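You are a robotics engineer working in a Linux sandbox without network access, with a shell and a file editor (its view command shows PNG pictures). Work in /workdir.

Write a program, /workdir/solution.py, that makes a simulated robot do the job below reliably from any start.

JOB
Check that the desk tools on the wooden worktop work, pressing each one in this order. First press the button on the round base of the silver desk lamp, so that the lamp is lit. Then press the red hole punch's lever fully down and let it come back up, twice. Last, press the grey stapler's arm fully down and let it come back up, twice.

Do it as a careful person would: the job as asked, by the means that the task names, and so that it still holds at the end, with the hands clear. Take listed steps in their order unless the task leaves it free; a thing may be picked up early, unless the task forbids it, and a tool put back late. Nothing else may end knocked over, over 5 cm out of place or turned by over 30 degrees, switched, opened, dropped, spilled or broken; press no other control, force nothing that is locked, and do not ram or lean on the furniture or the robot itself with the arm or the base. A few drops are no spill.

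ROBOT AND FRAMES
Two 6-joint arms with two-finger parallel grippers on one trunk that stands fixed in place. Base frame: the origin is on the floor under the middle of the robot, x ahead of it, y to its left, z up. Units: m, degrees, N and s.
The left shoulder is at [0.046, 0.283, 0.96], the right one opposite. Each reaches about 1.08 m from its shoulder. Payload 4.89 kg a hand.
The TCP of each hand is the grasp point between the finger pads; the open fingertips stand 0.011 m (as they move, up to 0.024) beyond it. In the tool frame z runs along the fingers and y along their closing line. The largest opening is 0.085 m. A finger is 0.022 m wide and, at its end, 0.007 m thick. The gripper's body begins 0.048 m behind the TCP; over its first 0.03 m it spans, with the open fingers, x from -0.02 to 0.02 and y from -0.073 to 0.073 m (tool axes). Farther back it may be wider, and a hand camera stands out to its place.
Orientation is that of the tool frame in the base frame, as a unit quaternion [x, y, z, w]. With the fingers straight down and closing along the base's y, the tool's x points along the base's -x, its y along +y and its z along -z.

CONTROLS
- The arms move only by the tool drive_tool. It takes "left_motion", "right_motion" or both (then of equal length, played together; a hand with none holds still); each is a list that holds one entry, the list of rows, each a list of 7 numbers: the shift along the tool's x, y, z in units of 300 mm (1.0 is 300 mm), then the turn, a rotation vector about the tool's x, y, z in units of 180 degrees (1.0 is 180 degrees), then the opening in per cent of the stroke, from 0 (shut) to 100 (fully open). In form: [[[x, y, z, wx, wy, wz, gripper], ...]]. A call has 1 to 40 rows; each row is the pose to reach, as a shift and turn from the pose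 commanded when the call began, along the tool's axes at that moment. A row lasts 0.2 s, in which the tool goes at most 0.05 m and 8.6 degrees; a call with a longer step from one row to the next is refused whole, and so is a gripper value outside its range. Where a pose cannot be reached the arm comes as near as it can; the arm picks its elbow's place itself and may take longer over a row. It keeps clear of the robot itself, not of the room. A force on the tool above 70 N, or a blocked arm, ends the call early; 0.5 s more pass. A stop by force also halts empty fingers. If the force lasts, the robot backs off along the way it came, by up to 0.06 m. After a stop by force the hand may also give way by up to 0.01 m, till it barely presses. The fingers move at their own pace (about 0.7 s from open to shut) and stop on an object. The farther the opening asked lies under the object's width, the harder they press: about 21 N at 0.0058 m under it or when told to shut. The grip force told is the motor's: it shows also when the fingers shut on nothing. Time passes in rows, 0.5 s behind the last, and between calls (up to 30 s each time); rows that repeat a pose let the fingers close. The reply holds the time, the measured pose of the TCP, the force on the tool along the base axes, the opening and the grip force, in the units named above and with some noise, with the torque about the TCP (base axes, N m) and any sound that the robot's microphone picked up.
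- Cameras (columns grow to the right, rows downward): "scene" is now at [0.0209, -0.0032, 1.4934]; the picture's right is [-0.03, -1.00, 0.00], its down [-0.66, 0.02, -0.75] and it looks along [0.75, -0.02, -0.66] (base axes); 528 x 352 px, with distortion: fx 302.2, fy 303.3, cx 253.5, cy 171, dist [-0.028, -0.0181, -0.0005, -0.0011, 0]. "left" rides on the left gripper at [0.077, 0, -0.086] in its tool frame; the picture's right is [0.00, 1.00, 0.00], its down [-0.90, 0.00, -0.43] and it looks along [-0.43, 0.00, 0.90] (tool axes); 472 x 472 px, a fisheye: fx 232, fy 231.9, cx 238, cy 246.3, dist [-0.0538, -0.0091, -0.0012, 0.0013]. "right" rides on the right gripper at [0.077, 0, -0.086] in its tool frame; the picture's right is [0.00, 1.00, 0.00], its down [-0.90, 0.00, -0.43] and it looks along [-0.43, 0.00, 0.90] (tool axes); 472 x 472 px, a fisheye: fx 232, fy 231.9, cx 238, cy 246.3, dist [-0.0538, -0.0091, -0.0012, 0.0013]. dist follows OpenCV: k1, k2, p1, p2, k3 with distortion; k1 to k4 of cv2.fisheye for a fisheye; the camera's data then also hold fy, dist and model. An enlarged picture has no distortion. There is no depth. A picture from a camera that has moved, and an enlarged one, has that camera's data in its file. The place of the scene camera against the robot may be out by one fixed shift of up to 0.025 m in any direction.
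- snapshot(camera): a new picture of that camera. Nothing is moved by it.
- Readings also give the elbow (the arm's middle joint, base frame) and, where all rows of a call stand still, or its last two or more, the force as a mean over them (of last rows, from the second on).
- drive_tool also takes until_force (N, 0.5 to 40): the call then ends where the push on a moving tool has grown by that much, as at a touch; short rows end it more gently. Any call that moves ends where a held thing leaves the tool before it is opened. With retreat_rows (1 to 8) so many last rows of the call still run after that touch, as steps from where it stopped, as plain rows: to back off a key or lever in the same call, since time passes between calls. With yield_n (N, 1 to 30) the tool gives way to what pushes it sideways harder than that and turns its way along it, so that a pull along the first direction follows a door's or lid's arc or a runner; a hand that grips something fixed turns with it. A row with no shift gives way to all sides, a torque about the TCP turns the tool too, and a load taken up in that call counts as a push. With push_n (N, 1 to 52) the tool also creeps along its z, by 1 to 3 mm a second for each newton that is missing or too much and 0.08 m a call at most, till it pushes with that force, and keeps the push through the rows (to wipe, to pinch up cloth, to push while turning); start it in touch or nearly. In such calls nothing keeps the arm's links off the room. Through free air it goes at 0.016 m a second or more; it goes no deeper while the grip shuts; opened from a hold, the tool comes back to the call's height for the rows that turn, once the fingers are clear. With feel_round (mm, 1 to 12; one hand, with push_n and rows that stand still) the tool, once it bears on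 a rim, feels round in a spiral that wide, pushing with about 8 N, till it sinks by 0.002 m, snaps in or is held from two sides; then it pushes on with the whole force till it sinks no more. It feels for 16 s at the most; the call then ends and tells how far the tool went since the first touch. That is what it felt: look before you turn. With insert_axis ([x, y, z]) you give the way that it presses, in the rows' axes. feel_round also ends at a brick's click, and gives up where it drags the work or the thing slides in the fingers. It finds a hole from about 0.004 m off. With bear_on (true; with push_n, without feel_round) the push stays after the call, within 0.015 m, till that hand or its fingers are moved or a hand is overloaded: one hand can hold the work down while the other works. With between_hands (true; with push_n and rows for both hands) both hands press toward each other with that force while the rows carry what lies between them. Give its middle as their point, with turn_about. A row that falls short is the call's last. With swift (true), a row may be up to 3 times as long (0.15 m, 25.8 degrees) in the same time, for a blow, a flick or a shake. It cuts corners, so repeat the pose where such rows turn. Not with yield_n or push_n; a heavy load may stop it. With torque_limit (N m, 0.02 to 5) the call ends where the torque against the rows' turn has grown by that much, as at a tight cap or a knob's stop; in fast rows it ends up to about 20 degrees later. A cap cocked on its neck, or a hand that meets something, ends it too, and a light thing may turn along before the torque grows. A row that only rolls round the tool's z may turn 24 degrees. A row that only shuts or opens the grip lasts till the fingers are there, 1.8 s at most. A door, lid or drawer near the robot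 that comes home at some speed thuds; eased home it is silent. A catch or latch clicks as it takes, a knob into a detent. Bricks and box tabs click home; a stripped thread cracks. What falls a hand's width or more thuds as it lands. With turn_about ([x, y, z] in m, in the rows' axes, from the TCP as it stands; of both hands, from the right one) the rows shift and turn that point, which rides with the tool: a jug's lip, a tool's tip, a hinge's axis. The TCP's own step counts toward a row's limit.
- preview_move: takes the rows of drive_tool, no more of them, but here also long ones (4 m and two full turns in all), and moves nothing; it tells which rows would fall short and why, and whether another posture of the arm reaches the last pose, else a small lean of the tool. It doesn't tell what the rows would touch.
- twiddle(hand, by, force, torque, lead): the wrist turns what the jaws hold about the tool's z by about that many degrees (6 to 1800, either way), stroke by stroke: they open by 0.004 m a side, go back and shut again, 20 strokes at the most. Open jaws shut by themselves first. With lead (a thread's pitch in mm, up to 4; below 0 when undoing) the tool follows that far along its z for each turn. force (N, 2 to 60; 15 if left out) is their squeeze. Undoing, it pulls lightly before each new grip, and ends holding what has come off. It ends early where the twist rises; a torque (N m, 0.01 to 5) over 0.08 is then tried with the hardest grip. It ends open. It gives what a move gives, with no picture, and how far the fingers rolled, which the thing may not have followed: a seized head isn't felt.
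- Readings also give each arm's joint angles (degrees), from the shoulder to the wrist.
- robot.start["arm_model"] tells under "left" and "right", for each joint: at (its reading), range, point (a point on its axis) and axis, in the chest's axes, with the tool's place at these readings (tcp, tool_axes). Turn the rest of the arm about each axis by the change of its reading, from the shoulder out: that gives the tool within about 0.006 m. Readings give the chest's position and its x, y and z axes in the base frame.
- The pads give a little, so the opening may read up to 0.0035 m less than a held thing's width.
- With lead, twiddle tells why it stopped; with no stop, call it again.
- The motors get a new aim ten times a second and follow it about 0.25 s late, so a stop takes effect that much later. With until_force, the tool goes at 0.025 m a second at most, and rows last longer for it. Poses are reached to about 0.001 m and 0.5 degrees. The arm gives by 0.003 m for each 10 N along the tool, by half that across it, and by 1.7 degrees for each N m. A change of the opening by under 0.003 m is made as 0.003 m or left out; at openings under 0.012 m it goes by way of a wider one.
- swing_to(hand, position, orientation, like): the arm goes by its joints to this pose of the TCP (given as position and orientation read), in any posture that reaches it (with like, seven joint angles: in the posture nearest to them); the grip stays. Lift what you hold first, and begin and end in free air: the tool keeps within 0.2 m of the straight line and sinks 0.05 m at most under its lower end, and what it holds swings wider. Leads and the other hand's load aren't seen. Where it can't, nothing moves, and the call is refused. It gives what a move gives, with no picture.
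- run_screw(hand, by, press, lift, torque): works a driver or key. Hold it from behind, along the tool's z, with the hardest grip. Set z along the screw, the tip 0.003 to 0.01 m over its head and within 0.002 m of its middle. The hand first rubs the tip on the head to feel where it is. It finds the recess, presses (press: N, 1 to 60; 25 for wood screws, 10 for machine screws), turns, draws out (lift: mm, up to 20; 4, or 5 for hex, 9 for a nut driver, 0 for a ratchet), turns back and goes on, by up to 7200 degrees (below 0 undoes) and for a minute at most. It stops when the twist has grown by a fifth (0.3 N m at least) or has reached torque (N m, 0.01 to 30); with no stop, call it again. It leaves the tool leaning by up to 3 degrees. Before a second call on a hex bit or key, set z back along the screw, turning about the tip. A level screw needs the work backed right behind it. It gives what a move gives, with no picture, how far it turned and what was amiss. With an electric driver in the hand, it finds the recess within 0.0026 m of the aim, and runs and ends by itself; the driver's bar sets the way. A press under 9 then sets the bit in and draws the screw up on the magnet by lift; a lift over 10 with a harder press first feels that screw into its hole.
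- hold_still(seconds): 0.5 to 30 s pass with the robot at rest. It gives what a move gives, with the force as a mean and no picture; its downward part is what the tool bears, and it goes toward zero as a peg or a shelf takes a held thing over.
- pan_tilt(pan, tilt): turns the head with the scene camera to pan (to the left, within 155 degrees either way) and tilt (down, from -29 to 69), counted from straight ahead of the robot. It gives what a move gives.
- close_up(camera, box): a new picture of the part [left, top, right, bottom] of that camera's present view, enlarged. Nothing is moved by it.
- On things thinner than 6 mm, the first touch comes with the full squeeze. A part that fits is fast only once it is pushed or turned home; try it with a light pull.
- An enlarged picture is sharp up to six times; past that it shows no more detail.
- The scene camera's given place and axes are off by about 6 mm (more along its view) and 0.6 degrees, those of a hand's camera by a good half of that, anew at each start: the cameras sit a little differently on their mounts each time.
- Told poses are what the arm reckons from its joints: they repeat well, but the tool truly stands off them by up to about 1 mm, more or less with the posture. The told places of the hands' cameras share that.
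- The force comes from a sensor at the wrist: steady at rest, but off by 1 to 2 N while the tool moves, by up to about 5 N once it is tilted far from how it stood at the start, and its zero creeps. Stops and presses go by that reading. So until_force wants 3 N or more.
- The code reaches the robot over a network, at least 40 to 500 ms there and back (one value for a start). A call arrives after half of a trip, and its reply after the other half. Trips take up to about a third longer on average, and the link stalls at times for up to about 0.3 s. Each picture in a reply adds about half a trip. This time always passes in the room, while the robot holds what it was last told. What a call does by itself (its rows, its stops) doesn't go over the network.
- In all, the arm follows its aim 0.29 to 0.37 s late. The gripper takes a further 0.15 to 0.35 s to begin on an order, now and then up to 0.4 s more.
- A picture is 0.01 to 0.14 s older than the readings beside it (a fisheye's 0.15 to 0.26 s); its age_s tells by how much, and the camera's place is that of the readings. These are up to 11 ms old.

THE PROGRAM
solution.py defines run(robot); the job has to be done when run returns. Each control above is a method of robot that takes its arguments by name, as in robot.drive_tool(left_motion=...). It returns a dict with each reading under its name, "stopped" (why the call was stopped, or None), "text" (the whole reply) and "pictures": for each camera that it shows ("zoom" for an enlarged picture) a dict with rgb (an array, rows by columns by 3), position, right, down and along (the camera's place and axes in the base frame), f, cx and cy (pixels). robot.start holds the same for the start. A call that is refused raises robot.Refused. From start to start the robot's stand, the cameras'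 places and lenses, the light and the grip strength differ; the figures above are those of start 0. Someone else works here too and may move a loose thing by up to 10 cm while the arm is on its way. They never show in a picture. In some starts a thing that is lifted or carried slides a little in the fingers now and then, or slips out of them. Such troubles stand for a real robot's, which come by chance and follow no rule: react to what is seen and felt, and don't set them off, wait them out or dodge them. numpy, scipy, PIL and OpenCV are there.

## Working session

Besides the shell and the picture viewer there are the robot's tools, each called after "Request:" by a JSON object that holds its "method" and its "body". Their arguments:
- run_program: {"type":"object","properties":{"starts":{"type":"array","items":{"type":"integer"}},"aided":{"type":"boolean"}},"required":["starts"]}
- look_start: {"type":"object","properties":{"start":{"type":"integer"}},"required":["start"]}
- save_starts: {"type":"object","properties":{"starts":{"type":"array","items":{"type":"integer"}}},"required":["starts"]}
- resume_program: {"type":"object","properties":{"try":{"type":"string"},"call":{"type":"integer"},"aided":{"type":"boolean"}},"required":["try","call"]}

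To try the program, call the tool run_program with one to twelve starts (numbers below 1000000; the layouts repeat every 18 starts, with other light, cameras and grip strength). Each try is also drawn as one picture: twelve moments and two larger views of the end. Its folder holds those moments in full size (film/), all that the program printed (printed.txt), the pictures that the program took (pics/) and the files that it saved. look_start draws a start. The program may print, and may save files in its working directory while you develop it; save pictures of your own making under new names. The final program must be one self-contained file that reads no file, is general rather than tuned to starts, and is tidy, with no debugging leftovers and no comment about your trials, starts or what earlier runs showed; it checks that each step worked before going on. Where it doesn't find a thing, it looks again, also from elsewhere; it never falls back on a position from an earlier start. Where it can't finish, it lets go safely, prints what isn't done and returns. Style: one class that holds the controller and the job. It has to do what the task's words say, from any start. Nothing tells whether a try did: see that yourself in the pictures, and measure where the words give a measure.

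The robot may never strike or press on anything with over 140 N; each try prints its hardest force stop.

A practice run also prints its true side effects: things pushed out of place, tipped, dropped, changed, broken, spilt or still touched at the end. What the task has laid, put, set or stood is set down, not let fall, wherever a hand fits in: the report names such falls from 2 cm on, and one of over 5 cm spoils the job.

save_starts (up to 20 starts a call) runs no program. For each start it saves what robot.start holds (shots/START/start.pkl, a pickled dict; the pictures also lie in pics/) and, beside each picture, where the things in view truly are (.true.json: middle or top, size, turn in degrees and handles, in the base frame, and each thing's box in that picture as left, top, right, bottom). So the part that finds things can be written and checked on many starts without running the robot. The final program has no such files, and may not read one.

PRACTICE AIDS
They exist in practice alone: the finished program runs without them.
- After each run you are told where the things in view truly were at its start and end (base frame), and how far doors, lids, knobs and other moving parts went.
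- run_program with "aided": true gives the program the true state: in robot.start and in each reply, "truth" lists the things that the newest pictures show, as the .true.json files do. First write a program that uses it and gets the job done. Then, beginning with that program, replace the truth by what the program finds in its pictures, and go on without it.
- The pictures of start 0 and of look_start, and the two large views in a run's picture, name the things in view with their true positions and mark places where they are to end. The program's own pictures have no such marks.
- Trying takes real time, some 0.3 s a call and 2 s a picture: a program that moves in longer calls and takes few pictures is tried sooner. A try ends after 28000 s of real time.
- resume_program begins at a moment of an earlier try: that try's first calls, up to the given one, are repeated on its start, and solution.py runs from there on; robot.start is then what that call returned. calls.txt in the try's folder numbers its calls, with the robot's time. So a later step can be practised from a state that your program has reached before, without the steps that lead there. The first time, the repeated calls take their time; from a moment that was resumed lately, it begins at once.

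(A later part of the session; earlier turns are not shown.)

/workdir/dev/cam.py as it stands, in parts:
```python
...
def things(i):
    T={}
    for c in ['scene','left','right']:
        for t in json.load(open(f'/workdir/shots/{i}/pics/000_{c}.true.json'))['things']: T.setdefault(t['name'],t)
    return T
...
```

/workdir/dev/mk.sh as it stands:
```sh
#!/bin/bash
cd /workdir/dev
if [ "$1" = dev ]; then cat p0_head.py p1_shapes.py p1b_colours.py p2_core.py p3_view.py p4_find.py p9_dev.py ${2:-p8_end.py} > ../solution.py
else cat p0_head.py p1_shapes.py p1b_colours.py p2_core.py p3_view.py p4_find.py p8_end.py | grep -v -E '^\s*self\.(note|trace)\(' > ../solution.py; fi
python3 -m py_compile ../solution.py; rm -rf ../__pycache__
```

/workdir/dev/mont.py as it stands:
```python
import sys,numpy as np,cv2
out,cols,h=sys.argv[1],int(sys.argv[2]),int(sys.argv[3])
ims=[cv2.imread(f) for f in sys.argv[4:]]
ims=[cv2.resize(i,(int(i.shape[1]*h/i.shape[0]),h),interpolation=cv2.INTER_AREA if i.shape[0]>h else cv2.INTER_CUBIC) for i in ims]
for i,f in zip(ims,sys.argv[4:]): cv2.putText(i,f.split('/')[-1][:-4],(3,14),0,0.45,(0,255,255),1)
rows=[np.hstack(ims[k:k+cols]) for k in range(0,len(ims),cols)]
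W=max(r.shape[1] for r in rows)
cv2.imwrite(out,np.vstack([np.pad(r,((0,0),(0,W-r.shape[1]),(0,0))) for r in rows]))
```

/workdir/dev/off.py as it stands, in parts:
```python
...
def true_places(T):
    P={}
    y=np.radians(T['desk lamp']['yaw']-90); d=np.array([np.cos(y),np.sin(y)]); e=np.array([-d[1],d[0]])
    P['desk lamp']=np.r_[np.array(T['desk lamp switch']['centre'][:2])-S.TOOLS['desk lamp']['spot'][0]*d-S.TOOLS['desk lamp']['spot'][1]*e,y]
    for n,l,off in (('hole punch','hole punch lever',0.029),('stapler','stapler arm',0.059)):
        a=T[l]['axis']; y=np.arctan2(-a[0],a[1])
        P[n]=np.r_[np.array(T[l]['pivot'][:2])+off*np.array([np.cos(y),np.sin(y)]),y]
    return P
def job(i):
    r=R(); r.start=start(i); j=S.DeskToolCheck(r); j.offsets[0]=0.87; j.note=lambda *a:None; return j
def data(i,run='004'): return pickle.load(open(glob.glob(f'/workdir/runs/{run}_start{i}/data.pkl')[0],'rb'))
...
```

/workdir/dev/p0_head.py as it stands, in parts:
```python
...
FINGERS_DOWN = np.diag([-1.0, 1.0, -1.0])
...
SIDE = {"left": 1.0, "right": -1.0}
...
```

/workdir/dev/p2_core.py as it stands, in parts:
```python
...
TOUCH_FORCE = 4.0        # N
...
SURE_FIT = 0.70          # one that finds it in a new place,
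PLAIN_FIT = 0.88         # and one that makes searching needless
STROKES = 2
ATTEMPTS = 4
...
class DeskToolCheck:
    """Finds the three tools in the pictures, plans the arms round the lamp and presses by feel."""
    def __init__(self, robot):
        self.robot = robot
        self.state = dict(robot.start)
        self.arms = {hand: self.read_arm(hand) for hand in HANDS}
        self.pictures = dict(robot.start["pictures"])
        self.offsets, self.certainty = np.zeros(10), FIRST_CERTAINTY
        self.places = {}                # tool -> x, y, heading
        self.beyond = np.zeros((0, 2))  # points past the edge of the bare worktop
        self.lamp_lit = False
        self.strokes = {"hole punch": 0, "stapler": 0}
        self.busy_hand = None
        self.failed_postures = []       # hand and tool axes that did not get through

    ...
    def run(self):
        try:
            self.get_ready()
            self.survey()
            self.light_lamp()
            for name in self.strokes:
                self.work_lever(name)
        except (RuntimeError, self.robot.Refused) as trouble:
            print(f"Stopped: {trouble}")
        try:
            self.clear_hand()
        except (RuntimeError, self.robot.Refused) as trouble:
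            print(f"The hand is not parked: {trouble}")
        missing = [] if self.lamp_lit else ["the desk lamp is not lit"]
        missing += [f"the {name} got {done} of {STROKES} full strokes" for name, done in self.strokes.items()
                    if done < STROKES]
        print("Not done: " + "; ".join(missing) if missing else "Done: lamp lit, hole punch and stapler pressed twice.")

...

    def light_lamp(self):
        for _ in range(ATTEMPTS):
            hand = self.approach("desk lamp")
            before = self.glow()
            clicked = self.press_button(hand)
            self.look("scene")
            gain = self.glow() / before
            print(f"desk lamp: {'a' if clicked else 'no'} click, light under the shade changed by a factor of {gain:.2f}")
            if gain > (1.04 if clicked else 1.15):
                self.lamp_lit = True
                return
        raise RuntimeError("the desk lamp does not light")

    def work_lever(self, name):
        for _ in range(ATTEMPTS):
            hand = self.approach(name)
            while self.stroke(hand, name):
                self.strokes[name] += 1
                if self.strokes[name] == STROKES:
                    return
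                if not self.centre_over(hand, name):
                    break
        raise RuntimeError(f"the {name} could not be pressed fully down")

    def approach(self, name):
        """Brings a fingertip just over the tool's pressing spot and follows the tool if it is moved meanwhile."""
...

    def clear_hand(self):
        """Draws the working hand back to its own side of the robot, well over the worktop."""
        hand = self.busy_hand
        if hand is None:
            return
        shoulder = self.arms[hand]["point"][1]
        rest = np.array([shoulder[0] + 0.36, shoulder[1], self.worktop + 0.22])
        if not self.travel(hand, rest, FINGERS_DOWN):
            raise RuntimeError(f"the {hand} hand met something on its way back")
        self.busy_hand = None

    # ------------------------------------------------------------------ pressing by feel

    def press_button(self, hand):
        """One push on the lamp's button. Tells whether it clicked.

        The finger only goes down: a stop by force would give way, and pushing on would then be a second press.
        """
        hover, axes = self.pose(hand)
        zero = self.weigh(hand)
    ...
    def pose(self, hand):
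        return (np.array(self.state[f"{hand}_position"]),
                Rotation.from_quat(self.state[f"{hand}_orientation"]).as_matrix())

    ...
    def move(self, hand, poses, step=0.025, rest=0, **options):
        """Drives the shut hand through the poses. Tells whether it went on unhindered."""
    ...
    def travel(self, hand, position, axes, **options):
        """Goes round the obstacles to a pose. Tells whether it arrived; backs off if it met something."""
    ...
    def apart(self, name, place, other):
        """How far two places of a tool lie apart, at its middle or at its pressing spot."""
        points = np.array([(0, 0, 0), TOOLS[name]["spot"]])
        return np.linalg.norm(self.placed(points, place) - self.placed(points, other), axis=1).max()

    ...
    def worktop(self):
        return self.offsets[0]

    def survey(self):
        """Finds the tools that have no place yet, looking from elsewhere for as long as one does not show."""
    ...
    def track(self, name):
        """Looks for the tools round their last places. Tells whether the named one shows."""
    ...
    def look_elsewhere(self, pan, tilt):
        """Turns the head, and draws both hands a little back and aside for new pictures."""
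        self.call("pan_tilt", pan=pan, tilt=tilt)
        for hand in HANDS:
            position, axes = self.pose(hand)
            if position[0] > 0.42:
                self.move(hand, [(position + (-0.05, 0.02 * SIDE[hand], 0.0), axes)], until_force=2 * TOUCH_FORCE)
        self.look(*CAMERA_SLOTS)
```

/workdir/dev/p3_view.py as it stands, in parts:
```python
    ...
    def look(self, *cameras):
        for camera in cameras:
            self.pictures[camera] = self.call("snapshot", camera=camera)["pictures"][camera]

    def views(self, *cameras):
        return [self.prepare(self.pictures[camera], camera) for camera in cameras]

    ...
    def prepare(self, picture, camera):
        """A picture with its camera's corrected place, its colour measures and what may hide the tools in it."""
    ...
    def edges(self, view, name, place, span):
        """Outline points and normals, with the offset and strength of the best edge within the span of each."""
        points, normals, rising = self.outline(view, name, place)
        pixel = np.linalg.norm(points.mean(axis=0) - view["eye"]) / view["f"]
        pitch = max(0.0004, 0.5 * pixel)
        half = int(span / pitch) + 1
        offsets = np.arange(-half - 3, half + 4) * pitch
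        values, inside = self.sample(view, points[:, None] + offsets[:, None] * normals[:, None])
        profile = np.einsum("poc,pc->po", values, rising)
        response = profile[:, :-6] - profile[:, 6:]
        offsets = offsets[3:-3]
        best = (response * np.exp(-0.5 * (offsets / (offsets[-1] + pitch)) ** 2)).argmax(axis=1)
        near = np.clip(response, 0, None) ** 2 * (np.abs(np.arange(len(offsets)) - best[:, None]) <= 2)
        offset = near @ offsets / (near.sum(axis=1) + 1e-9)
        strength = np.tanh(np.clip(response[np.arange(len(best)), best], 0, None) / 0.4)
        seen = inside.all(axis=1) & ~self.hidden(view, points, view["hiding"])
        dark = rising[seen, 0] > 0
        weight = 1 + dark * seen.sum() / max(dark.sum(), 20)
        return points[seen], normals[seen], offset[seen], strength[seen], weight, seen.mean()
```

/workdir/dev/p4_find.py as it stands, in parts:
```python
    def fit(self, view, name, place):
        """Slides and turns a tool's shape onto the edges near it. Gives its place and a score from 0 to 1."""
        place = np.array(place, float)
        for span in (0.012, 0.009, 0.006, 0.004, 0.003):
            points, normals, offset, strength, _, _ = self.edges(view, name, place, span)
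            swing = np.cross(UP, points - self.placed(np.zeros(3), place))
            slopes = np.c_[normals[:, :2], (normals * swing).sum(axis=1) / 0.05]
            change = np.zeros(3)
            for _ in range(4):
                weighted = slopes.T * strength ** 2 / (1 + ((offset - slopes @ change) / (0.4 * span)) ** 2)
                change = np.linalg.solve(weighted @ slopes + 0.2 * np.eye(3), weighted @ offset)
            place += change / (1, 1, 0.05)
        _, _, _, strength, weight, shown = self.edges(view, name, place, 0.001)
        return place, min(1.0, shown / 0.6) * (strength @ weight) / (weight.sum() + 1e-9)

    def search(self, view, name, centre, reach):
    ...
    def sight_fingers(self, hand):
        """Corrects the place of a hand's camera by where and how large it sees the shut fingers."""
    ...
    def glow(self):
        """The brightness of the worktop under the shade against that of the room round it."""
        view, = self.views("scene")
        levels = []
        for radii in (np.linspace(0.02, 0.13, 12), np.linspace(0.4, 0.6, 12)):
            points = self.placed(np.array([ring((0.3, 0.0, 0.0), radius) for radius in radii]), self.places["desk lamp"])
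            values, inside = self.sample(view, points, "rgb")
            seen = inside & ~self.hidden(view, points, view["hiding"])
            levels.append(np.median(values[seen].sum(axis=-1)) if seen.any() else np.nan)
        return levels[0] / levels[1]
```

Request:
{"method": "run_program", "body": {"starts": [0,2], "aided": true}}

```text
start 0: the program ran to its end; ended at 213 s after 118 calls; force stops 0; side effects: hole punch was pushed out of place; picture: runs/011_start0/film.png
truly, at the start (base frame, m): desk lamp switch middle [0.583, -0.182, 0.892], slid to -0.0 (shut 0.0, open 0.002); hole punch lever middle [0.467, 0.043, 0.928], turned to -0.0 degrees (shut 0.0, open 16.0); stapler arm middle [0.558, 0.135, 0.911], turned to -0.0 degrees (shut 0.0, open 9.0); desk lamp middle [0.565, -0.098, 1.098], turned -135.0 degrees; stapler middle [0.559, 0.134, 0.886], turned 135.0 degrees; desk lamp plug middle [0.822, -0.129, 1.022], turned -135.0 degrees; hole punch middle [0.46, 0.035, 0.889], turned 135.0 degrees; top right small parts cabinet drawer middle [0.854, 0.001, 1.118], slid to 0.0 (shut 0.0, open 0.125); second right small parts cabinet drawer middle [0.854, 0.001, 1.045], slid to 0.0 (shut 0.0, open 0.125); top third small parts cabinet drawer middle [0.922, 0.07, 1.118], slid to 0.0 (shut 0.0, open 0.125); second third small parts cabinet drawer middle [0.922, 0.07, 1.045], slid to 0.0 (shut 0.0, open 0.125); third right small parts cabinet drawer middle [0.854, 0.001, 0.972], slid to 0.0 (shut 0.0, open 0.125); desk lamp cord middle [0.733, -0.051, 0.889]; wooden plaque middle [0.812, 0.447, 0.878], turned -140.0 degrees; third third small parts cabinet drawer middle [0.922, 0.07, 0.972], slid to 0.0 (shut 0.0,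 open 0.125); top second small parts cabinet drawer middle [0.991, 0.138, 1.118], slid to 0.0 (shut 0.0, open 0.125)
truly, at the end (base frame, m): desk lamp switch middle [0.583, -0.182, 0.892], slid to -0.0 (shut 0.0, open 0.002); hole punch lever middle [0.458, -0.052, 0.928], turned to -0.0 degrees (shut 0.0, open 16.0); stapler arm middle [0.558, 0.135, 0.911], turned to -0.0 degrees (shut 0.0, open 9.0); desk lamp middle [0.565, -0.098, 1.098], turned -135.0 degrees; stapler middle [0.559, 0.134, 0.886], turned 135.0 degrees; hole punch middle [0.451, -0.059, 0.889], turned 138.0 degrees; desk lamp plug middle [0.822, -0.129, 1.022], turned -135.0 degrees; desk lamp cord middle [0.733, -0.051, 0.889]
truly, parts that move: desk lamp switch slides from 0 (shut) to 2 (open) mm: -0 at the start, -0 to 2 on the way, -0 at the end; hole punch lever turns from 0 (shut) to 16 (open) degrees: -0 at the start, -0 to 16 on the way, -0 at the end; stapler arm turns from 0 (shut) to 9 (open) degrees: -0 at the start, -0 to 9 on the way, -0 at the end; top right small parts cabinet drawer slides from 0 (shut) to 125 (open) mm: 0 at the start, 0 to 0 on the way, 0 at the end; second right small parts cabinet drawer slides from 0 (shut) to 125 (open) mm: 0 at the start, 0 to 0 on the way, 0 at the end; top third small parts cabinet drawer slides from 0 (shut) to 125 (open) mm: 0 at the start, 0 to 0 on the way, 0 at the end; second third small parts cabinet drawer slides from 0 (shut) to 125 (open) mm: 0 at the start, 0 to 0 on the way, 0 at the end; third right small parts cabinet drawer slides from 0 (shut) to 125 (open) mm: 0 at the start, 0 to 0 on the way, 0 at the end
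pushed hole punch -0.07 0.06
desk lamp: a click, light under the shade changed by a factor of 1.28
hole punch: down by 19.6 mm with 24 N, followed the finger up with 6.4 N
hole punch: down by 19.4 mm with 24 N, followed the finger up with 6.2 N
stapler: down by 16.8 mm with 41 N, followed the finger up with 9.3 N
stapler: down by 16.8 mm with 33 N, followed the finger up with 8.3 N
Done: lamp lit, hole punch and stapler pressed twice.

start 2: the program ran to its end; ended at 269 s after 116 calls; force stops 0; side effects: hole punch was pushed out of place; picture: runs/011_start2/film.png
truly, at the start (base frame, m): desk lamp switch middle [0.547, -0.217, 0.892], slid to -0.0 (shut 0.0, open 0.002); hole punch lever middle [0.432, 0.007, 0.928], turned to -0.0 degrees (shut 0.0, open 16.0); stapler arm middle [0.522, 0.1, 0.911], turned to -0.0 degrees (shut 0.0, open 9.0); desk lamp middle [0.529, -0.133, 1.098], turned -135.0 degrees; desk lamp plug middle [0.787, -0.164, 1.022], turned -135.0 degrees; stapler middle [0.523, 0.099, 0.886], turned 135.0 degrees; hole punch middle [0.424, 0.0, 0.889], turned 135.0 degrees; desk lamp cord middle [0.698, -0.087, 0.889]; top right small parts cabinet drawer middle [0.818, -0.034, 1.118], slid to 0.0 (shut 0.0, open 0.125); second right small parts cabinet drawer middle [0.818, -0.034, 1.045], slid to 0.0 (shut 0.0, open 0.125); third right small parts cabinet drawer middle [0.818, -0.034, 0.972], slid to 0.0 (shut 0.0, open 0.125)
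truly, at the end (base frame, m): desk lamp switch middle [0.547, -0.217, 0.892], slid to -0.0 (shut 0.0, open 0.002); hole punch lever middle [0.385, -0.072, 0.928], turned to -0.0 degrees (shut 0.0, open 16.0); stapler arm middle [0.524, 0.1, 0.911], turned to -0.0 degrees (shut 0.0, open 9.0); desk lamp middle [0.529, -0.133, 1.098], turned -135.0 degrees; hole punch middle [0.383, -0.083, 0.889], turned 168.0 degrees; stapler middle [0.525, 0.099, 0.886], turned 135.0 degrees; desk lamp plug middle [0.787, -0.164, 1.022], turned -135.0 degrees; desk lamp cord middle [0.698, -0.087, 0.889]
truly, parts that move: desk lamp switch slides from 0 (shut) to 2 (open) mm: -0 at the start, -0 to 2 on the way, -0 at the end; hole punch lever turns from 0 (shut) to 16 (open) degrees: -0 at the start, -0 to 16 on the way, -0 at the end; stapler arm turns from 0 (shut) to 9 (open) degrees: -0 at the start, -0 to 9 on the way, -0 at the end; top right small parts cabinet drawer slides from 0 (shut) to 125 (open) mm: 0 at the start, 0 to 0 on the way, 0 at the end; second right small parts cabinet drawer slides from 0 (shut) to 125 (open) mm: 0 at the start, 0 to 0 on the way, 0 at the end; third right small parts cabinet drawer slides from 0 (shut) to 125 (open) mm: 0 at the start, 0 to 0 on the way, 0 at the end; bottom right small parts cabinet drawer slides from 0 (shut) to 125 (open) mm: 0 at the start, 0 to 0 on the way, 0 at the end; third third small parts cabinet drawer slides from 0 (shut) to 125 (open) mm: 0 at the start, 0 to 0 on the way, 0 at the end
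pushed hole punch -0.09 0.0
desk lamp: a click, light under the shade changed by a factor of 1.29
hole punch: down by 18.8 mm with 32 N, followed the finger up with 7.3 N
hole punch: down by 18.9 mm with 30 N, followed the finger up with 7.2 N
stapler: down by 17.0 mm with 27 N, followed the finger up with 7.0 N
stapler: down by 17.2 mm with 27 N, followed the finger up with 7.0 N
Done: lamp lit, hole punch and stapler pressed twice.
```

```bash
cd /workdir; for s in 0 2; do grep -E "\. button|# (hole punch|stapler) |felt" runs/011_start$s/log.txt | cut -c1-110; echo; done; cd dev; python3 mont.py m.png 4 330 ../runs/011_start0/film/*0[4-7]* ../runs/011_start2/film/*0[4-7]* 2>&1 | tail -2; ls ../runs/011_start0/film
```

```text
3.5 # hole punch left 1.0037 [24. 90. 40.]
3.5 # hole punch right 1.7996 [ 40. 150.  40.]
57.4 # . button [0.5803, -0.1841, 0.9181] [-1.76, -0.78, 6.82] None ['heard: click']
61.2 # hole punch left 0.7419 [ 24.  90. -40.]
61.2 # hole punch right 1.5342 [ 40. 180. -20.]
68.1 # hole punch left 1.5948 [ 40. 180. -40.]
68.1 # hole punch right 1.569 [ 40. 210.   0.]
98.5 # felt-seen 0.0016
123.3 # felt-seen 0.0021
139.6 # stapler left 0.1533 [ 8. 90.  0.]
139.6 # stapler right 2.5835 [ 56. 180.  20.]
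166.0 # felt-seen 0.0014
191.8 # felt-seen 0.0015

4.0 # hole punch left 1.2386 [32. 60. 20.]
4.0 # hole punch right inf [  0.   0. -60.]
64.1 # . button [0.5435, -0.2207, 0.9184] [-0.4, -0.22, 5.87] None ['heard: click']
68.5 # hole punch left 0.8478 [ 24.  90. -40.]
68.5 # hole punch right 1.4578 [ 40. 180. -20.]
83.1 # hole punch left 1.0707 [ 32. 120.   0.]
83.1 # hole punch right 1.0355 [ 32. 150.   0.]
131.0 # felt-seen 0.0015
164.7 # felt-seen 0.0017
183.8 # stapler left 0.2259 [ 8. 90.  0.]
183.8 # stapler right inf [  0.   0. -60.]
217.8 # felt-seen 0.0007
245.8 # felt-seen 0.0017

00_0s.png
01_27s.png
02_40s.png
03_55s.png
04_68s.png
05_79s.png
06_98s.png
07_115s.png
08_138s.png
09_153s.png
10_185s.png
11_213s.png
```

View /workdir/runs/011_start0/film.png

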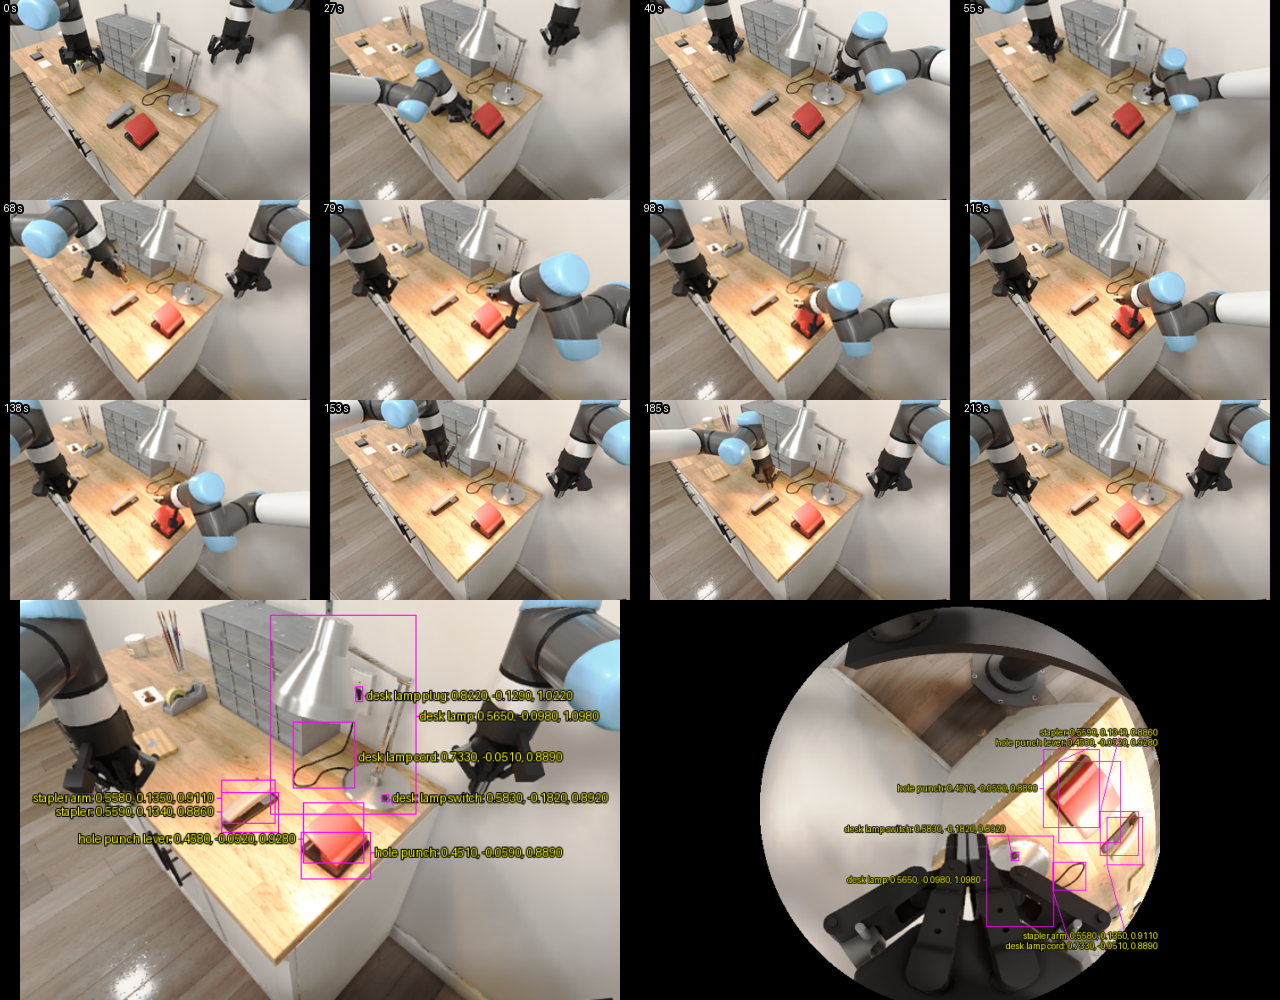

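```bash
cd /workdir/dev; python3 - <<'EOF'
s=open('p3_view.py').read()
s=s.replace('''        dark = rising[seen, 0] > 0
        weight = 1 + dark * seen.sum() / max(dark.sum(), 20)
        return points[seen], normals[seen], offset[seen], strength[seen], weight, seen.mean()
''','''        dark = rising[:, 0] > 0
        weight = 1 + dark * len(dark) / max(dark.sum(), 20)
        return points[seen], normals[seen], offset[seen], strength[seen], weight[seen] / weight.sum()
''')
s=s.replace('''        """Outline points and normals, with the offset and strength of the best edge within the span of each."""''','''        """The outline's points that show, their normals, the offset and strength of the best edge within the span
        of each, and their shares in the score. Dark parts count most, as they show in any light."""''')
open('p3_view.py','w').write(s)
for f in ('p3_view.py','p4_find.py'):
    s=open(f).read()
    s=s.replace("points, normals, offset, strength, _, _ = self.edges","points, normals, offset, strength, _ = self.edges")
    s=s.replace('''        _, _, _, strength, weight, shown = self.edges(view, name, place, 0.001)
        return place, min(1.0, shown / 0.6) * (strength @ weight) / (weight.sum() + 1e-9)
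''','''        *_, strength, shares = self.edges(view, name, place, 0.001)
        return place, strength @ shares / max(shares.sum(), 0.6)
''')
    open(f,'w').write(s)
EOF
cat > t12.py <<'EOF'
# stale prior: does tracking recover, and how high does a wrong fit from the stale place score?
from off import *
def err(j,n,P):
    return 1000*j.apart(n,j.places[n],P[n])
rng=np.random.default_rng(int(sys.argv[1]))
for i in map(int,sys.argv[2:]):
    j=job(i); P=true_places(things(i)); st=dict(j.state); pics=dict(j.pictures)
    D=[e for e in data(i) if e['kind']=='track' and e['hand']]
    for e in (D[0],D[4]): j.state.update(e['state']); j.pictures=dict(e['views']); j.sight_fingers(e['hand'])
    j.state=st; j.pictures=pics; j.survey(); keep=(j.offsets,j.certainty); out=[]
    for e in D:
        n=e['name']; j.state.update(e['state']); j.busy_hand=e['hand']; j.call=lambda c,**k:{'pictures':e['views']}
        j.offsets,j.certainty=keep
        vs=[j.prepare(e['views']['zoom'],'scene'),j.prepare(e['views'][e['hand']],e['hand'])]; stale=0
        for d in (0.012,0.02,0.03,0.045):
            for a in np.radians(range(0,360,45))+P[n][2]:
                for v in vs:
                    pl,sc=j.fit(v,n,P[n]+[d*np.cos(a),d*np.sin(a),0])
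                    if j.apart(n,pl,P[n])>0.009: stale=max(stale,sc)
        E=[]
        for k in range(3):
            j.offsets,j.certainty=keep; j.places={t:P[t].copy() for t in P}
            d=rng.uniform(0.015,0.105); a=rng.uniform(0,7); j.places[n]+=[d*np.cos(a),d*np.sin(a),rng.uniform(-.5,.5)]
            ok=j.track(n); E.append(f'{max(err(j,t,P) for t in P):.0f}'+('' if ok else '!'))
        out.append(f"{n[0]} {stale:.2f} {'/'.join(E)}")
    print(i,' | '.join(out),flush=True)
EOF
(OMP_NUM_THREADS=1 python3 t12.py 1 1 2 6 7 > a.txt 2>&1 &  OMP_NUM_THREADS=1 python3 t12.py 2 10 12 14 17 > b.txt 2>&1; wait); cat a.txt b.txt
```

```text
1 d 0.50 1/1/1 | d 0.38 0/0/60! | h 0.57 1/1/1 | h 0.63 1/1/1 | s 0.73 2/2/2 | s 0.79 3/3/3
2 d 0.57 2/2/2 | d 0.67 2/2/2 | h 0.67 2/2/2 | h 0.66 2/2/2 | s 0.64 3/3/3 | s 0.84 2/2/2
6 d 0.52 2/2/2 | d 0.36 1/1/1 | h 0.69 1/1/1 | h 0.65 1/1/1 | s 0.73 1/1/1 | s 0.76 3/3/3
7 d 0.48 3/3/3 | d 0.42 3/49!/3 | h 0.57 2/2/2 | h 0.59 1/1/1 | s 0.71 2/2/2 | s 0.77 1/1/1
10 d 0.47 2/2/2 | d 0.39 1/1/1 | h 0.56 1/1/1 | h 0.67 1/1/1 | s 0.71 3/3/3 | s 0.74 3/3/3
12 d 0.95 4/4/4 | d 0.97 3/3/3 | h 0.57 2/3/3 | h 0.63 2/2/2 | s 0.72 3/2/3 | s 0.74 2/2/2
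14 d 0.55 2/2/2 | d 0.34 2/2/2 | h 0.65 2/2/3 | h 0.61 2/2/2 | s 0.63 5/5/5 | s 0.82 2/2/2
17 d 0.43 4/4/4 | d 0.41 4/4/4 | h 0.57 1/1/1 | h 0.63 0/0/0 | s 0.62 3/3/3 | s 0.88 2/2/2
```

```bash
cd /workdir/dev; python3 - <<'EOF'
s=open('p2_core.py').read()
s=s.replace("PLAIN_FIT = 0.88 ","PLAIN_FIT = 0.92 ")
s=s.replace('''        self.lamp_lit = False
''','''        self.lit_glow = None            # the least glow under the shade that shows the lamp to be lit
        self.lamp_lit = False
''',1)
s=s.replace('''            self.clear_hand()
        except (RuntimeError, self.robot.Refused) as trouble:
            print(f"The hand is not parked: {trouble}")
''','''            self.clear_hand()
            self.lamp_lit = self.lamp_lit and self.glow() > self.lit_glow
        except (RuntimeError, self.robot.Refused) as trouble:
            print(f"The hand is not parked: {trouble}")
''')
a=s.index('    def light_lamp'); b=s.index('    def work_lever')
s=s[:a]+'''    def light_lamp(self):
        """Presses the button, and presses anew only if the worktop under the shade has not grown brighter."""
        for _ in range(ATTEMPTS):
            hand = self.approach("desk lamp")
            before = self.glow()
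            clicked = self.press_button(hand)
            after = self.glow()
            print(f"desk lamp: {'a' if clicked else 'no'} click, glow under the shade from {before:.2f} to {after:.2f}")
            self.lit_glow = before * (1.06 if clicked else 1.15)
            self.lamp_lit = after > self.lit_glow
            if self.lamp_lit:
                return
        raise RuntimeError("the desk lamp does not light")

'''+s[b:]
s=s.replace('''    def work_lever(self, name):
''','''    def work_lever(self, name):
        """Gives a lever its full strokes, coming to it anew after one that went amiss."""
''')
a=s.index('    def clear_hand'); b=s.index('    # ------------------------------------------------------------------ pressing by feel')
s=s[:a]+'''    def clear_hand(self):
        """Draws the working hand back to its own side of the robot."""
        hand = self.busy_hand
        if hand and not self.travel(hand, self.rest_position(hand), FINGERS_DOWN):
            raise RuntimeError(f"the {hand} hand met something on its way back")
        self.busy_hand = None

    def rest_position(self, hand):
        """A place ahead of the hand's shoulder, well over the worktop."""
        shoulder = self.arms[hand]["point"][1]
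        return np.array([shoulder[0] + 0.36, shoulder[1], self.worktop + 0.22])

'''+s[b:]
s=s.replace('''            if position[0] > 0.42:
                self.move(hand, [(position + (-0.05, 0.02 * SIDE[hand], 0.0), axes)], until_force=2 * TOUCH_FORCE)
''','''            shift = np.clip(self.rest_position(hand) - position, -0.04, 0.04) * (1, 1, 0)
            self.move(hand, [(position + shift, axes)], rest=1, until_force=2 * TOUCH_FORCE)
''').replace('"""Turns the head, and draws both hands a little back and aside for new pictures."""','"""Turns the head and draws both hands a little toward their places of rest, for new pictures."""')
open('p2_core.py','w').write(s)
s=open('p4_find.py').read()
s=s.replace('''        view, = self.views("scene")
        levels''','''        self.look("scene")
        view, = self.views("scene")
        levels''')
open('p4_find.py','w').write(s)
EOF
cat > p8_fail.py <<'EOF'

def run(robot):
    j=DeskToolCheck(robot)
    fp,loc,tr,pb,st=j.find_punch,j.locate,j.track,j.press_button,j.stroke
    n={'fp':1,'stapler':0,'hole punch':0,'pb':1,'loc':0,'st':1}
    def find_punch():
        if n['fp']: n['fp']-=1; return
        fp()
    def locate(name,*a,**k):
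        if name=='stapler' and n['loc'] and name not in j.places: n['loc']-=1; return False
        return loc(name,*a,**k)
    def track(name):
        if name=='stapler':
            n[name]+=1
            if n[name] in (2,3): n['loc']=2; return False
        return tr(name)
    def press_button(hand):
        if n['pb']:
            n['pb']-=1; p,A=j.pose(hand); j.move(hand,[(p+(0,0.022,0),A)])
        return pb(hand)
    def stroke(hand,name):
        if name=='stapler' and n['st']:
            n['st']-=1; p,A=j.pose(hand); j.move(hand,[(p+(0.035,0.035,0),A)])
        return st(hand,name)
    j.find_punch,j.locate,j.track,j.press_button,j.stroke=find_punch,locate,track,press_button,stroke
    j.run()
EOF
./mk.sh dev p8_fail.py
```

```text
(no output)
```

Request:
{"method": "run_program", "body": {"starts": [112], "aided": true}}

```text
start 112: the program ran to its end; ended at 262 s after 178 calls; force stops 0; side effects: none; picture: runs/012_start112/film.png
truly, at the start (base frame, m): desk lamp switch middle [0.547, -0.147, 0.892], slid to -0.0 (shut 0.0, open 0.002); hole punch lever middle [0.432, 0.078, 0.928], turned to -0.0 degrees (shut 0.0, open 16.0); stapler arm middle [0.522, 0.171, 0.911], turned to -0.0 degrees (shut 0.0, open 9.0); desk lamp middle [0.529, -0.063, 1.098], turned -135.0 degrees; stapler middle [0.523, 0.17, 0.886], turned 135.0 degrees; hole punch middle [0.424, 0.071, 0.889], turned 135.0 degrees; desk lamp plug middle [0.787, -0.094, 1.022], turned -135.0 degrees; desk lamp cord middle [0.698, -0.016, 0.889]; top right small parts cabinet drawer middle [0.818, 0.036, 1.118], slid to 0.0 (shut 0.0, open 0.125); second right small parts cabinet drawer middle [0.818, 0.036, 1.045], slid to 0.0 (shut 0.0, open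 0.125); top third small parts cabinet drawer middle [0.887, 0.105, 1.118], slid to 0.0 (shut 0.0, open 0.125); third right small parts cabinet drawer middle [0.818, 0.036, 0.972], slid to 0.0 (shut 0.0, open 0.125); second third small parts cabinet drawer middle [0.887, 0.105, 1.045], slid to 0.0 (shut 0.0, open 0.125); wooden plaque middle [0.776, 0.482, 0.878], turned -140.0 degrees
truly, at the end (base frame, m): desk lamp switch middle [0.547, -0.147, 0.892], slid to -0.0 (shut 0.0, open 0.002); hole punch lever middle [0.432, 0.078, 0.928], turned to -0.0 degrees (shut 0.0, open 16.0); stapler arm middle [0.523, 0.17, 0.911], turned to -0.0 degrees (shut 0.0, open 9.0); stapler middle [0.524, 0.169, 0.886], turned 135.0 degrees; desk lamp middle [0.53, -0.063, 1.098], turned -135.0 degrees; hole punch middle [0.425, 0.071, 0.889], turned 135.0 degrees
truly, parts that move: desk lamp switch slides from 0 (shut) to 2 (open) mm: -0 at the start, -0 to 2 on the way, -0 at the end; hole punch lever turns from 0 (shut) to 16 (open) degrees: -0 at the start, -0 to 16 on the way, -0 at the end; stapler arm turns from 0 (shut) to 9 (open) degrees: -0 at the start, -0 to 9 on the way, -0 at the end; top right small parts cabinet drawer slides from 0 (shut) to 125 (open) mm: 0 at the start, 0 to 0 on the way, 0 at the end; second right small parts cabinet drawer slides from 0 (shut) to 125 (open) mm: 0 at the start, 0 to 0 on the way, 0 at the end; top third small parts cabinet drawer slides from 0 (shut) to 125 (open) mm: 0 at the start, 0 to 0 on the way, 0 at the end; third right small parts cabinet drawer slides from 0 (shut) to 125 (open) mm: 0 at the start, 0 to 0 on the way, 0 at the end; second third small parts cabinet drawer slides from 0 (shut) to 125 (open) mm: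 0 at the start, 0 to 0 on the way, 0 at the end
desk lamp: no click, glow under the shade from 1.10 to 1.09
desk lamp: a click, glow under the shade from 1.10 to 1.47
hole punch: down by 18.6 mm with 23 N, followed the finger up with 3.8 N
hole punch: down by 19.0 mm with 20 N, followed the finger up with 4.2 N
stapler: down by 17.1 mm with 49 N, followed the finger up with 10.4 N
stapler: down by 16.8 mm with 43 N, followed the finger up with 10.2 N
Done: lamp lit, hole punch and stapler pressed twice.
```

```bash
cd /workdir; grep "\. button" runs/012_start112/log.txt | cut -c1-100; cd dev; ./mk.sh final; wc ../solution.py; awk 'length>120{print FILENAME": "FNR": "length}' ../solution.py; python3 -m pyflakes ../solution.py 2>&1 | head; sed -n 66,300p ../solution.py
```

```text
43.0 # . button [0.5441, -0.1273, 0.9164] [-0.12, 0.1, 0.72] None []
44.3 # . button [0.5441, -0.1273, 0.9158] [-0.25, -0.18, 3.65] None []
45.7 # . button [0.5441, -0.1273, 0.9157] [-0.71, -0.56, 7.31] None []
47.0 # . button [0.5441, -0.1273, 0.9157] [-1.19, -1.02, 11.65] None []
48.4 # . button [0.544, -0.1273, 0.9156] [-1.73, -1.54, 15.98] None []
49.8 # . button [0.544, -0.1273, 0.9156] [-2.32, -2.01, 20.25] None []
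51.1 # . button [0.5439, -0.1272, 0.9155] [-2.92, -2.6, 24.59] None []
52.5 # . button [0.5439, -0.1272, 0.9155] [-3.64, -3.12, 28.77] None []
53.8 # . button [0.5439, -0.1272, 0.9155] [-4.32, -3.63, 32.87] None []
55.2 # . button [0.5438, -0.1272, 0.9155] [-5.01, -4.18, 37.2] None []
56.6 # . button [0.5438, -0.1272, 0.9155] [-5.64, -4.68, 41.38] None []
80.2 # . button [0.5452, -0.1493, 0.9185] [-0.91, -0.36, 6.33] None ['heard: click']
  849  5524 47068 ../solution.py
../solution.py: 28: 121
../solution.py: 438: 121
../solution.py: 841: 121
python3.13: No module named pyflakes
                  ("red", slab(-0.044, -0.002, 0.051, 0.004, 0.017, 0.038, 0.003)),
                  ("red", slab(-0.030, 0.010, 0.053, 0.001, (0.035, 0.048, 0.058), (0.040, 0.053, 0.063))),
                  ("red", slab(0.008, 0.048, 0.053, 0.001, (0.057, 0.063, 0.065), (0.062, 0.068, 0.070)))],
        "bulk": np.vstack([beads((x, -0.035, z), (x, 0.035, z), 0.028)
                           for x, z in ((-0.03, 0.02), (0, 0.035), (0.03, 0.045))]),
        "spot": (0.034, 0.0, 0.071), "travel": 0.019, "drift": 0.40,
    },
    "stapler": {
        "parts": [("dark", slab(-0.075, 0.075, 0.019, 0.012, 0.001, 0.006, 0.001)),
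                  ("dark", slab(-0.070, -0.035, 0.012, 0.003, 0.006, 0.028)),
                  ("grey", slab(-0.073, 0.066, 0.017, 0.012, (0.030, 0.033, 0.046), (0.040, 0.055, 0.058), 0.005))],
        "bulk": beads((-0.055, 0, 0.022), (0.055, 0, 0.036), 0.024),
        "spot": (0.044, 0.0, 0.058), "travel": 0.0175, "drift": 0.24,
    },
}

# A picture is read by three measures: darkness, redness and blueness. These rise from the wood onto each colour.
CONTRAST = {"dark": (1.0, 0.0, 0.0), "red": (0.0, 1.0, 0.0), "grey": (0.0, 0.0, 1.0)}

# The shut hand in its tool frame, as spheres: the fingers first, then knuckles, camera and wrist.
FINGER_BEADS = beads((0, 0, 0.009), (0, 0, -0.02), 0.015)
HAND_BEADS = np.vstack([FINGER_BEADS, beads((0, -0.018, -0.04), (0, 0.018, -0.04), 0.022),
                        beads((0, -0.04, -0.07), (0, 0.04, -0.07), 0.028),
                        beads((0.08, 0, -0.097), (0.04, 0, -0.125), 0.028), (-0.05, 0, -0.125, 0.03),
                        beads((0, 0, -0.095), (0, 0, -0.265), 0.045)])
FINGERTIP = np.array([0.011, 0.007, 0.024])  # half width, half thickness and reach of the shut fingers

MARGIN = 0.04            # m of free air that the planner tries to keep round the arm
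LEAST_GAP = 0.005        # m under which a plan is not used
STAND_OFF = 0.11         # m back along the fingers, where the hand stops to look
HOVER = 0.03             # m over the spot, where it looks once more
SEARCH_REACH = 0.13      # m round its last place, in which a moved tool is sought
TOUCH_FORCE = 4.0        # N
BUTTON_FORCE = 40.0      # N at which pushing on the button ends
LEVER_FORCE = 58.0       # N at which pushing on a lever ends
FAIR_FIT = 0.45          # a shape's score that confirms a tool where it stood,
SURE_FIT = 0.70          # one that finds it in a new place,
PLAIN_FIT = 0.92         # and one that makes searching needless
STROKES = 2
ATTEMPTS = 4
GLANCES = ((25, 45), (-25, 45), (0, 28), (0, 62))  # pan and tilt of the head for further looks

# The unknowns that all looks share: the worktop's height, then each camera's offset from its told place.
CAMERA_SLOTS = {"scene": slice(1, 4), "left": slice(4, 7), "right": slice(7, 10)}
FIRST_CERTAINTY = np.diag(np.repeat([1.0, 0.015, 0.003, 0.003], [1, 3, 3, 3]) ** -2.0)


class DeskToolCheck:
    """Finds the three tools in the pictures, plans the arms round the lamp and presses by feel."""

    def __init__(self, robot):
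        self.robot = robot
        self.state = dict(robot.start)
        self.arms = {hand: self.read_arm(hand) for hand in HANDS}
        self.pictures = dict(robot.start["pictures"])
        self.offsets, self.certainty = np.zeros(10), FIRST_CERTAINTY
        self.places = {}                # tool -> x, y, heading
        self.beyond = np.zeros((0, 2))  # points past the edge of the bare worktop
        self.lit_glow = None            # the least glow under the shade that shows the lamp to be lit
        self.lamp_lit = False
        self.strokes = {"hole punch": 0, "stapler": 0}
        self.busy_hand = None
        self.failed_postures = []       # hand and tool axes that did not get through

    # ------------------------------------------------------------------ the job

    def run(self):
        try:
            self.get_ready()
            self.survey()
            self.light_lamp()
            for name in self.strokes:
                self.work_lever(name)
        except (RuntimeError, self.robot.Refused) as trouble:
            print(f"Stopped: {trouble}")
        try:
            self.clear_hand()
            self.lamp_lit = self.lamp_lit and self.glow() > self.lit_glow
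        except (RuntimeError, self.robot.Refused) as trouble:
            print(f"The hand is not parked: {trouble}")
        missing = [] if self.lamp_lit else ["the desk lamp is not lit"]
        missing += [f"the {name} got {done} of {STROKES} full strokes" for name, done in self.strokes.items()
                    if done < STROKES]
        print("Not done: " + "; ".join(missing) if missing else "Done: lamp lit, hole punch and stapler pressed twice.")

    def get_ready(self):
        """Faces the work and shuts the fingers, which do the pressing and serve the hands' cameras as a mark."""
        self.call("pan_tilt", pan=0, tilt=45)
        self.call("drive_tool", **{f"{hand}_motion": [[[0.0] * 7] * 4] for hand in HANDS})
        self.look(*CAMERA_SLOTS)
        for hand in HANDS:
            self.sight_fingers(hand)

    def light_lamp(self):
        """Presses the button, and presses anew only if the worktop under the shade has not grown brighter."""
        for _ in range(ATTEMPTS):
            hand = self.approach("desk lamp")
            before = self.glow()
            clicked = self.press_button(hand)
            after = self.glow()
            print(f"desk lamp: {'a' if clicked else 'no'} click, glow under the shade from {before:.2f} to {after:.2f}")
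            self.lit_glow = before * (1.06 if clicked else 1.15)
            self.lamp_lit = after > self.lit_glow
            if self.lamp_lit:
                return
        raise RuntimeError("the desk lamp does not light")

    def work_lever(self, name):
        """Gives a lever its full strokes, coming to it anew after one that went amiss."""
        for _ in range(ATTEMPTS):
            hand = self.approach(name)
            while self.stroke(hand, name):
                self.strokes[name] += 1
                if self.strokes[name] == STROKES:
                    return
                if not self.centre_over(hand, name):
                    break
        raise RuntimeError(f"the {name} could not be pressed fully down")

    def approach(self, name):
        """Brings a fingertip just over the tool's pressing spot and follows the tool if it is moved meanwhile."""
        for _ in range(2 * ATTEMPTS):
            if not self.track(name):
                self.clear_hand()
                del self.places[name]
                self.look(*CAMERA_SLOTS)
                self.survey()
            hand, axes = self.choose_posture(name)
            if self.busy_hand not in (None, hand):
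                self.clear_hand()
            self.busy_hand = hand
            if (self.travel(hand, self.hover_position(name, axes) - STAND_OFF * axes[:, 2], axes)
                    and self.unmoved(name)
                    and self.travel(hand, self.hover_position(name, axes), axes, until_force=2 * TOUCH_FORCE)
                    and self.centre_over(hand, name)):
                return hand
        raise RuntimeError(f"the hand did not get to the {name}")

    def unmoved(self, name):
        """Looks again. Tells whether the tool shows and everything stands about where it stood."""
        before = dict(self.places)
        return self.track(name) and all(self.apart(tool, before[tool], self.places[tool]) < 0.02 for tool in TOOLS)

    def centre_over(self, hand, name):
        """A last look from close by, and the small correction that it calls for."""
        axes = self.pose(hand)[1]
        return self.unmoved(name) and self.move(hand, [(self.hover_position(name, axes), axes)], rest=1)

    def clear_hand(self):
        """Draws the working hand back to its own side of the robot."""
        hand = self.busy_hand
        if hand and not self.travel(hand, self.rest_position(hand), FINGERS_DOWN):
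            raise RuntimeError(f"the {hand} hand met something on its way back")
        self.busy_hand = None

    def rest_position(self, hand):
        """A place ahead of the hand's shoulder, well over the worktop."""
        shoulder = self.arms[hand]["point"][1]
        return np.array([shoulder[0] + 0.36, shoulder[1], self.worktop + 0.22])

    # ------------------------------------------------------------------ pressing by feel

    def press_button(self, hand):
        """One push on the lamp's button. Tells whether it clicked.

        The finger only goes down: a stop by force would give way, and pushing on would then be a second press.
        """
        hover, axes = self.pose(hand)
        zero = self.weigh(hand)
        met = self.touch(hand, HOVER - 0.008)
        clicked = self.heard("click")
        for step in [] if met else [0.013] + 10 * [0.002]:
            self.nudge(hand, -step * UP)
            clicked = self.heard("click")
            if clicked or self.push(hand) - zero > BUTTON_FORCE or self.pose(hand)[0][2] < hover[2] - HOVER - 0.012:
                break
        self.nudge(hand, 0.025 * UP)
        self.move(hand, [(hover, axes)], rest=1)
        return clicked

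    def stroke(self, hand, name):
        """Presses a lever down to its stop and lets it rise again. Tells whether it went all the way."""
        travel = TOOLS[name]["travel"]
        hover, axes = self.pose(hand)
        zero = self.weigh(hand)
        touched = self.touch(hand, HOVER + travel + 0.006)
        felt, seen = self.pose(hand)[0][2], hover[2] - HOVER
        if not touched or (abs(felt - seen) > 0.006 and not self.unmoved(name)):
            self.move(hand, [(hover, axes)])
            return False
        top = max(felt, seen - 0.008)
        sunk, force = self.bear_down(hand, name, top, zero)
        carried = self.push(hand)
        self.nudge(hand, 0.02 * UP)
        self.move(hand, [(hover, axes)], rest=1)
        carried -= self.weigh(hand)
        print(f"{name}: down by {1000 * sunk:.1f} mm with {force:.0f} N, followed the finger up with {carried:.1f} N")
        full = 0.7 * travel < sunk < travel + 0.008
        if full and carried < 1.0 and not self.risen(hand, top):
            raise RuntimeError(f"the {name} does not come back up")
        return full

    def bear_down(self, hand, name, top, zero):
        """Follows a lever's arc to its stop, then back to just under its top. Gives the depth and force reached.

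        The stop takes two signs: a thud, or steps in a row in which the force grows while the finger stands.
        """
        travel, forward = TOOLS[name]["travel"], TOOLS[name]["drift"] * self.heading(name)
        sunk = driven = top - self.pose(hand)[0][2]
        step = max(0.8 * travel - sunk, 0.003)
        gained, force, thud, stalls = 0.5 * step, 0.0, False, 0
        while thud + stalls < 2 and force < LEVER_FORCE and sunk < travel + 0.008:
            self.nudge(hand, gained * forward - step * UP)
            gained, rise = top - self.pose(hand)[0][2] - sunk, self.push(hand) - zero - force
            sunk, force, driven, step = sunk + gained, force + rise, driven + step, 0.003
            thud = thud or self.heard("thud")
            stalls = stalls + 1 if gained < 0.0006 and rise > 2.5 else 0
        self.nudge(hand, (driven - 0.005) * UP - max(sunk - 0.004, 0.0) * forward)
        return sunk, force

    def risen(self, hand, top):
        """Feels lightly whether a lever is back near the height where it was first met."""
        hover, axes = self.pose(hand)
        met = self.touch(hand, hover[2] - top + 0.007)
        self.move(hand, [(hover, axes)], rest=1)
        return met

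    def touch(self, hand, reach):
        """Lowers the fingertip till it meets something, by the given reach at most."""
        position, axes = self.pose(hand)
        self.move(hand, [(position - reach * UP, axes)], step=0.002, until_force=TOUCH_FORCE)
        return self.state["stopped"] is not None

    def nudge(self, hand, shift):
        """A slow shift of the commanded pose, then a rest in which the force is averaged."""
```

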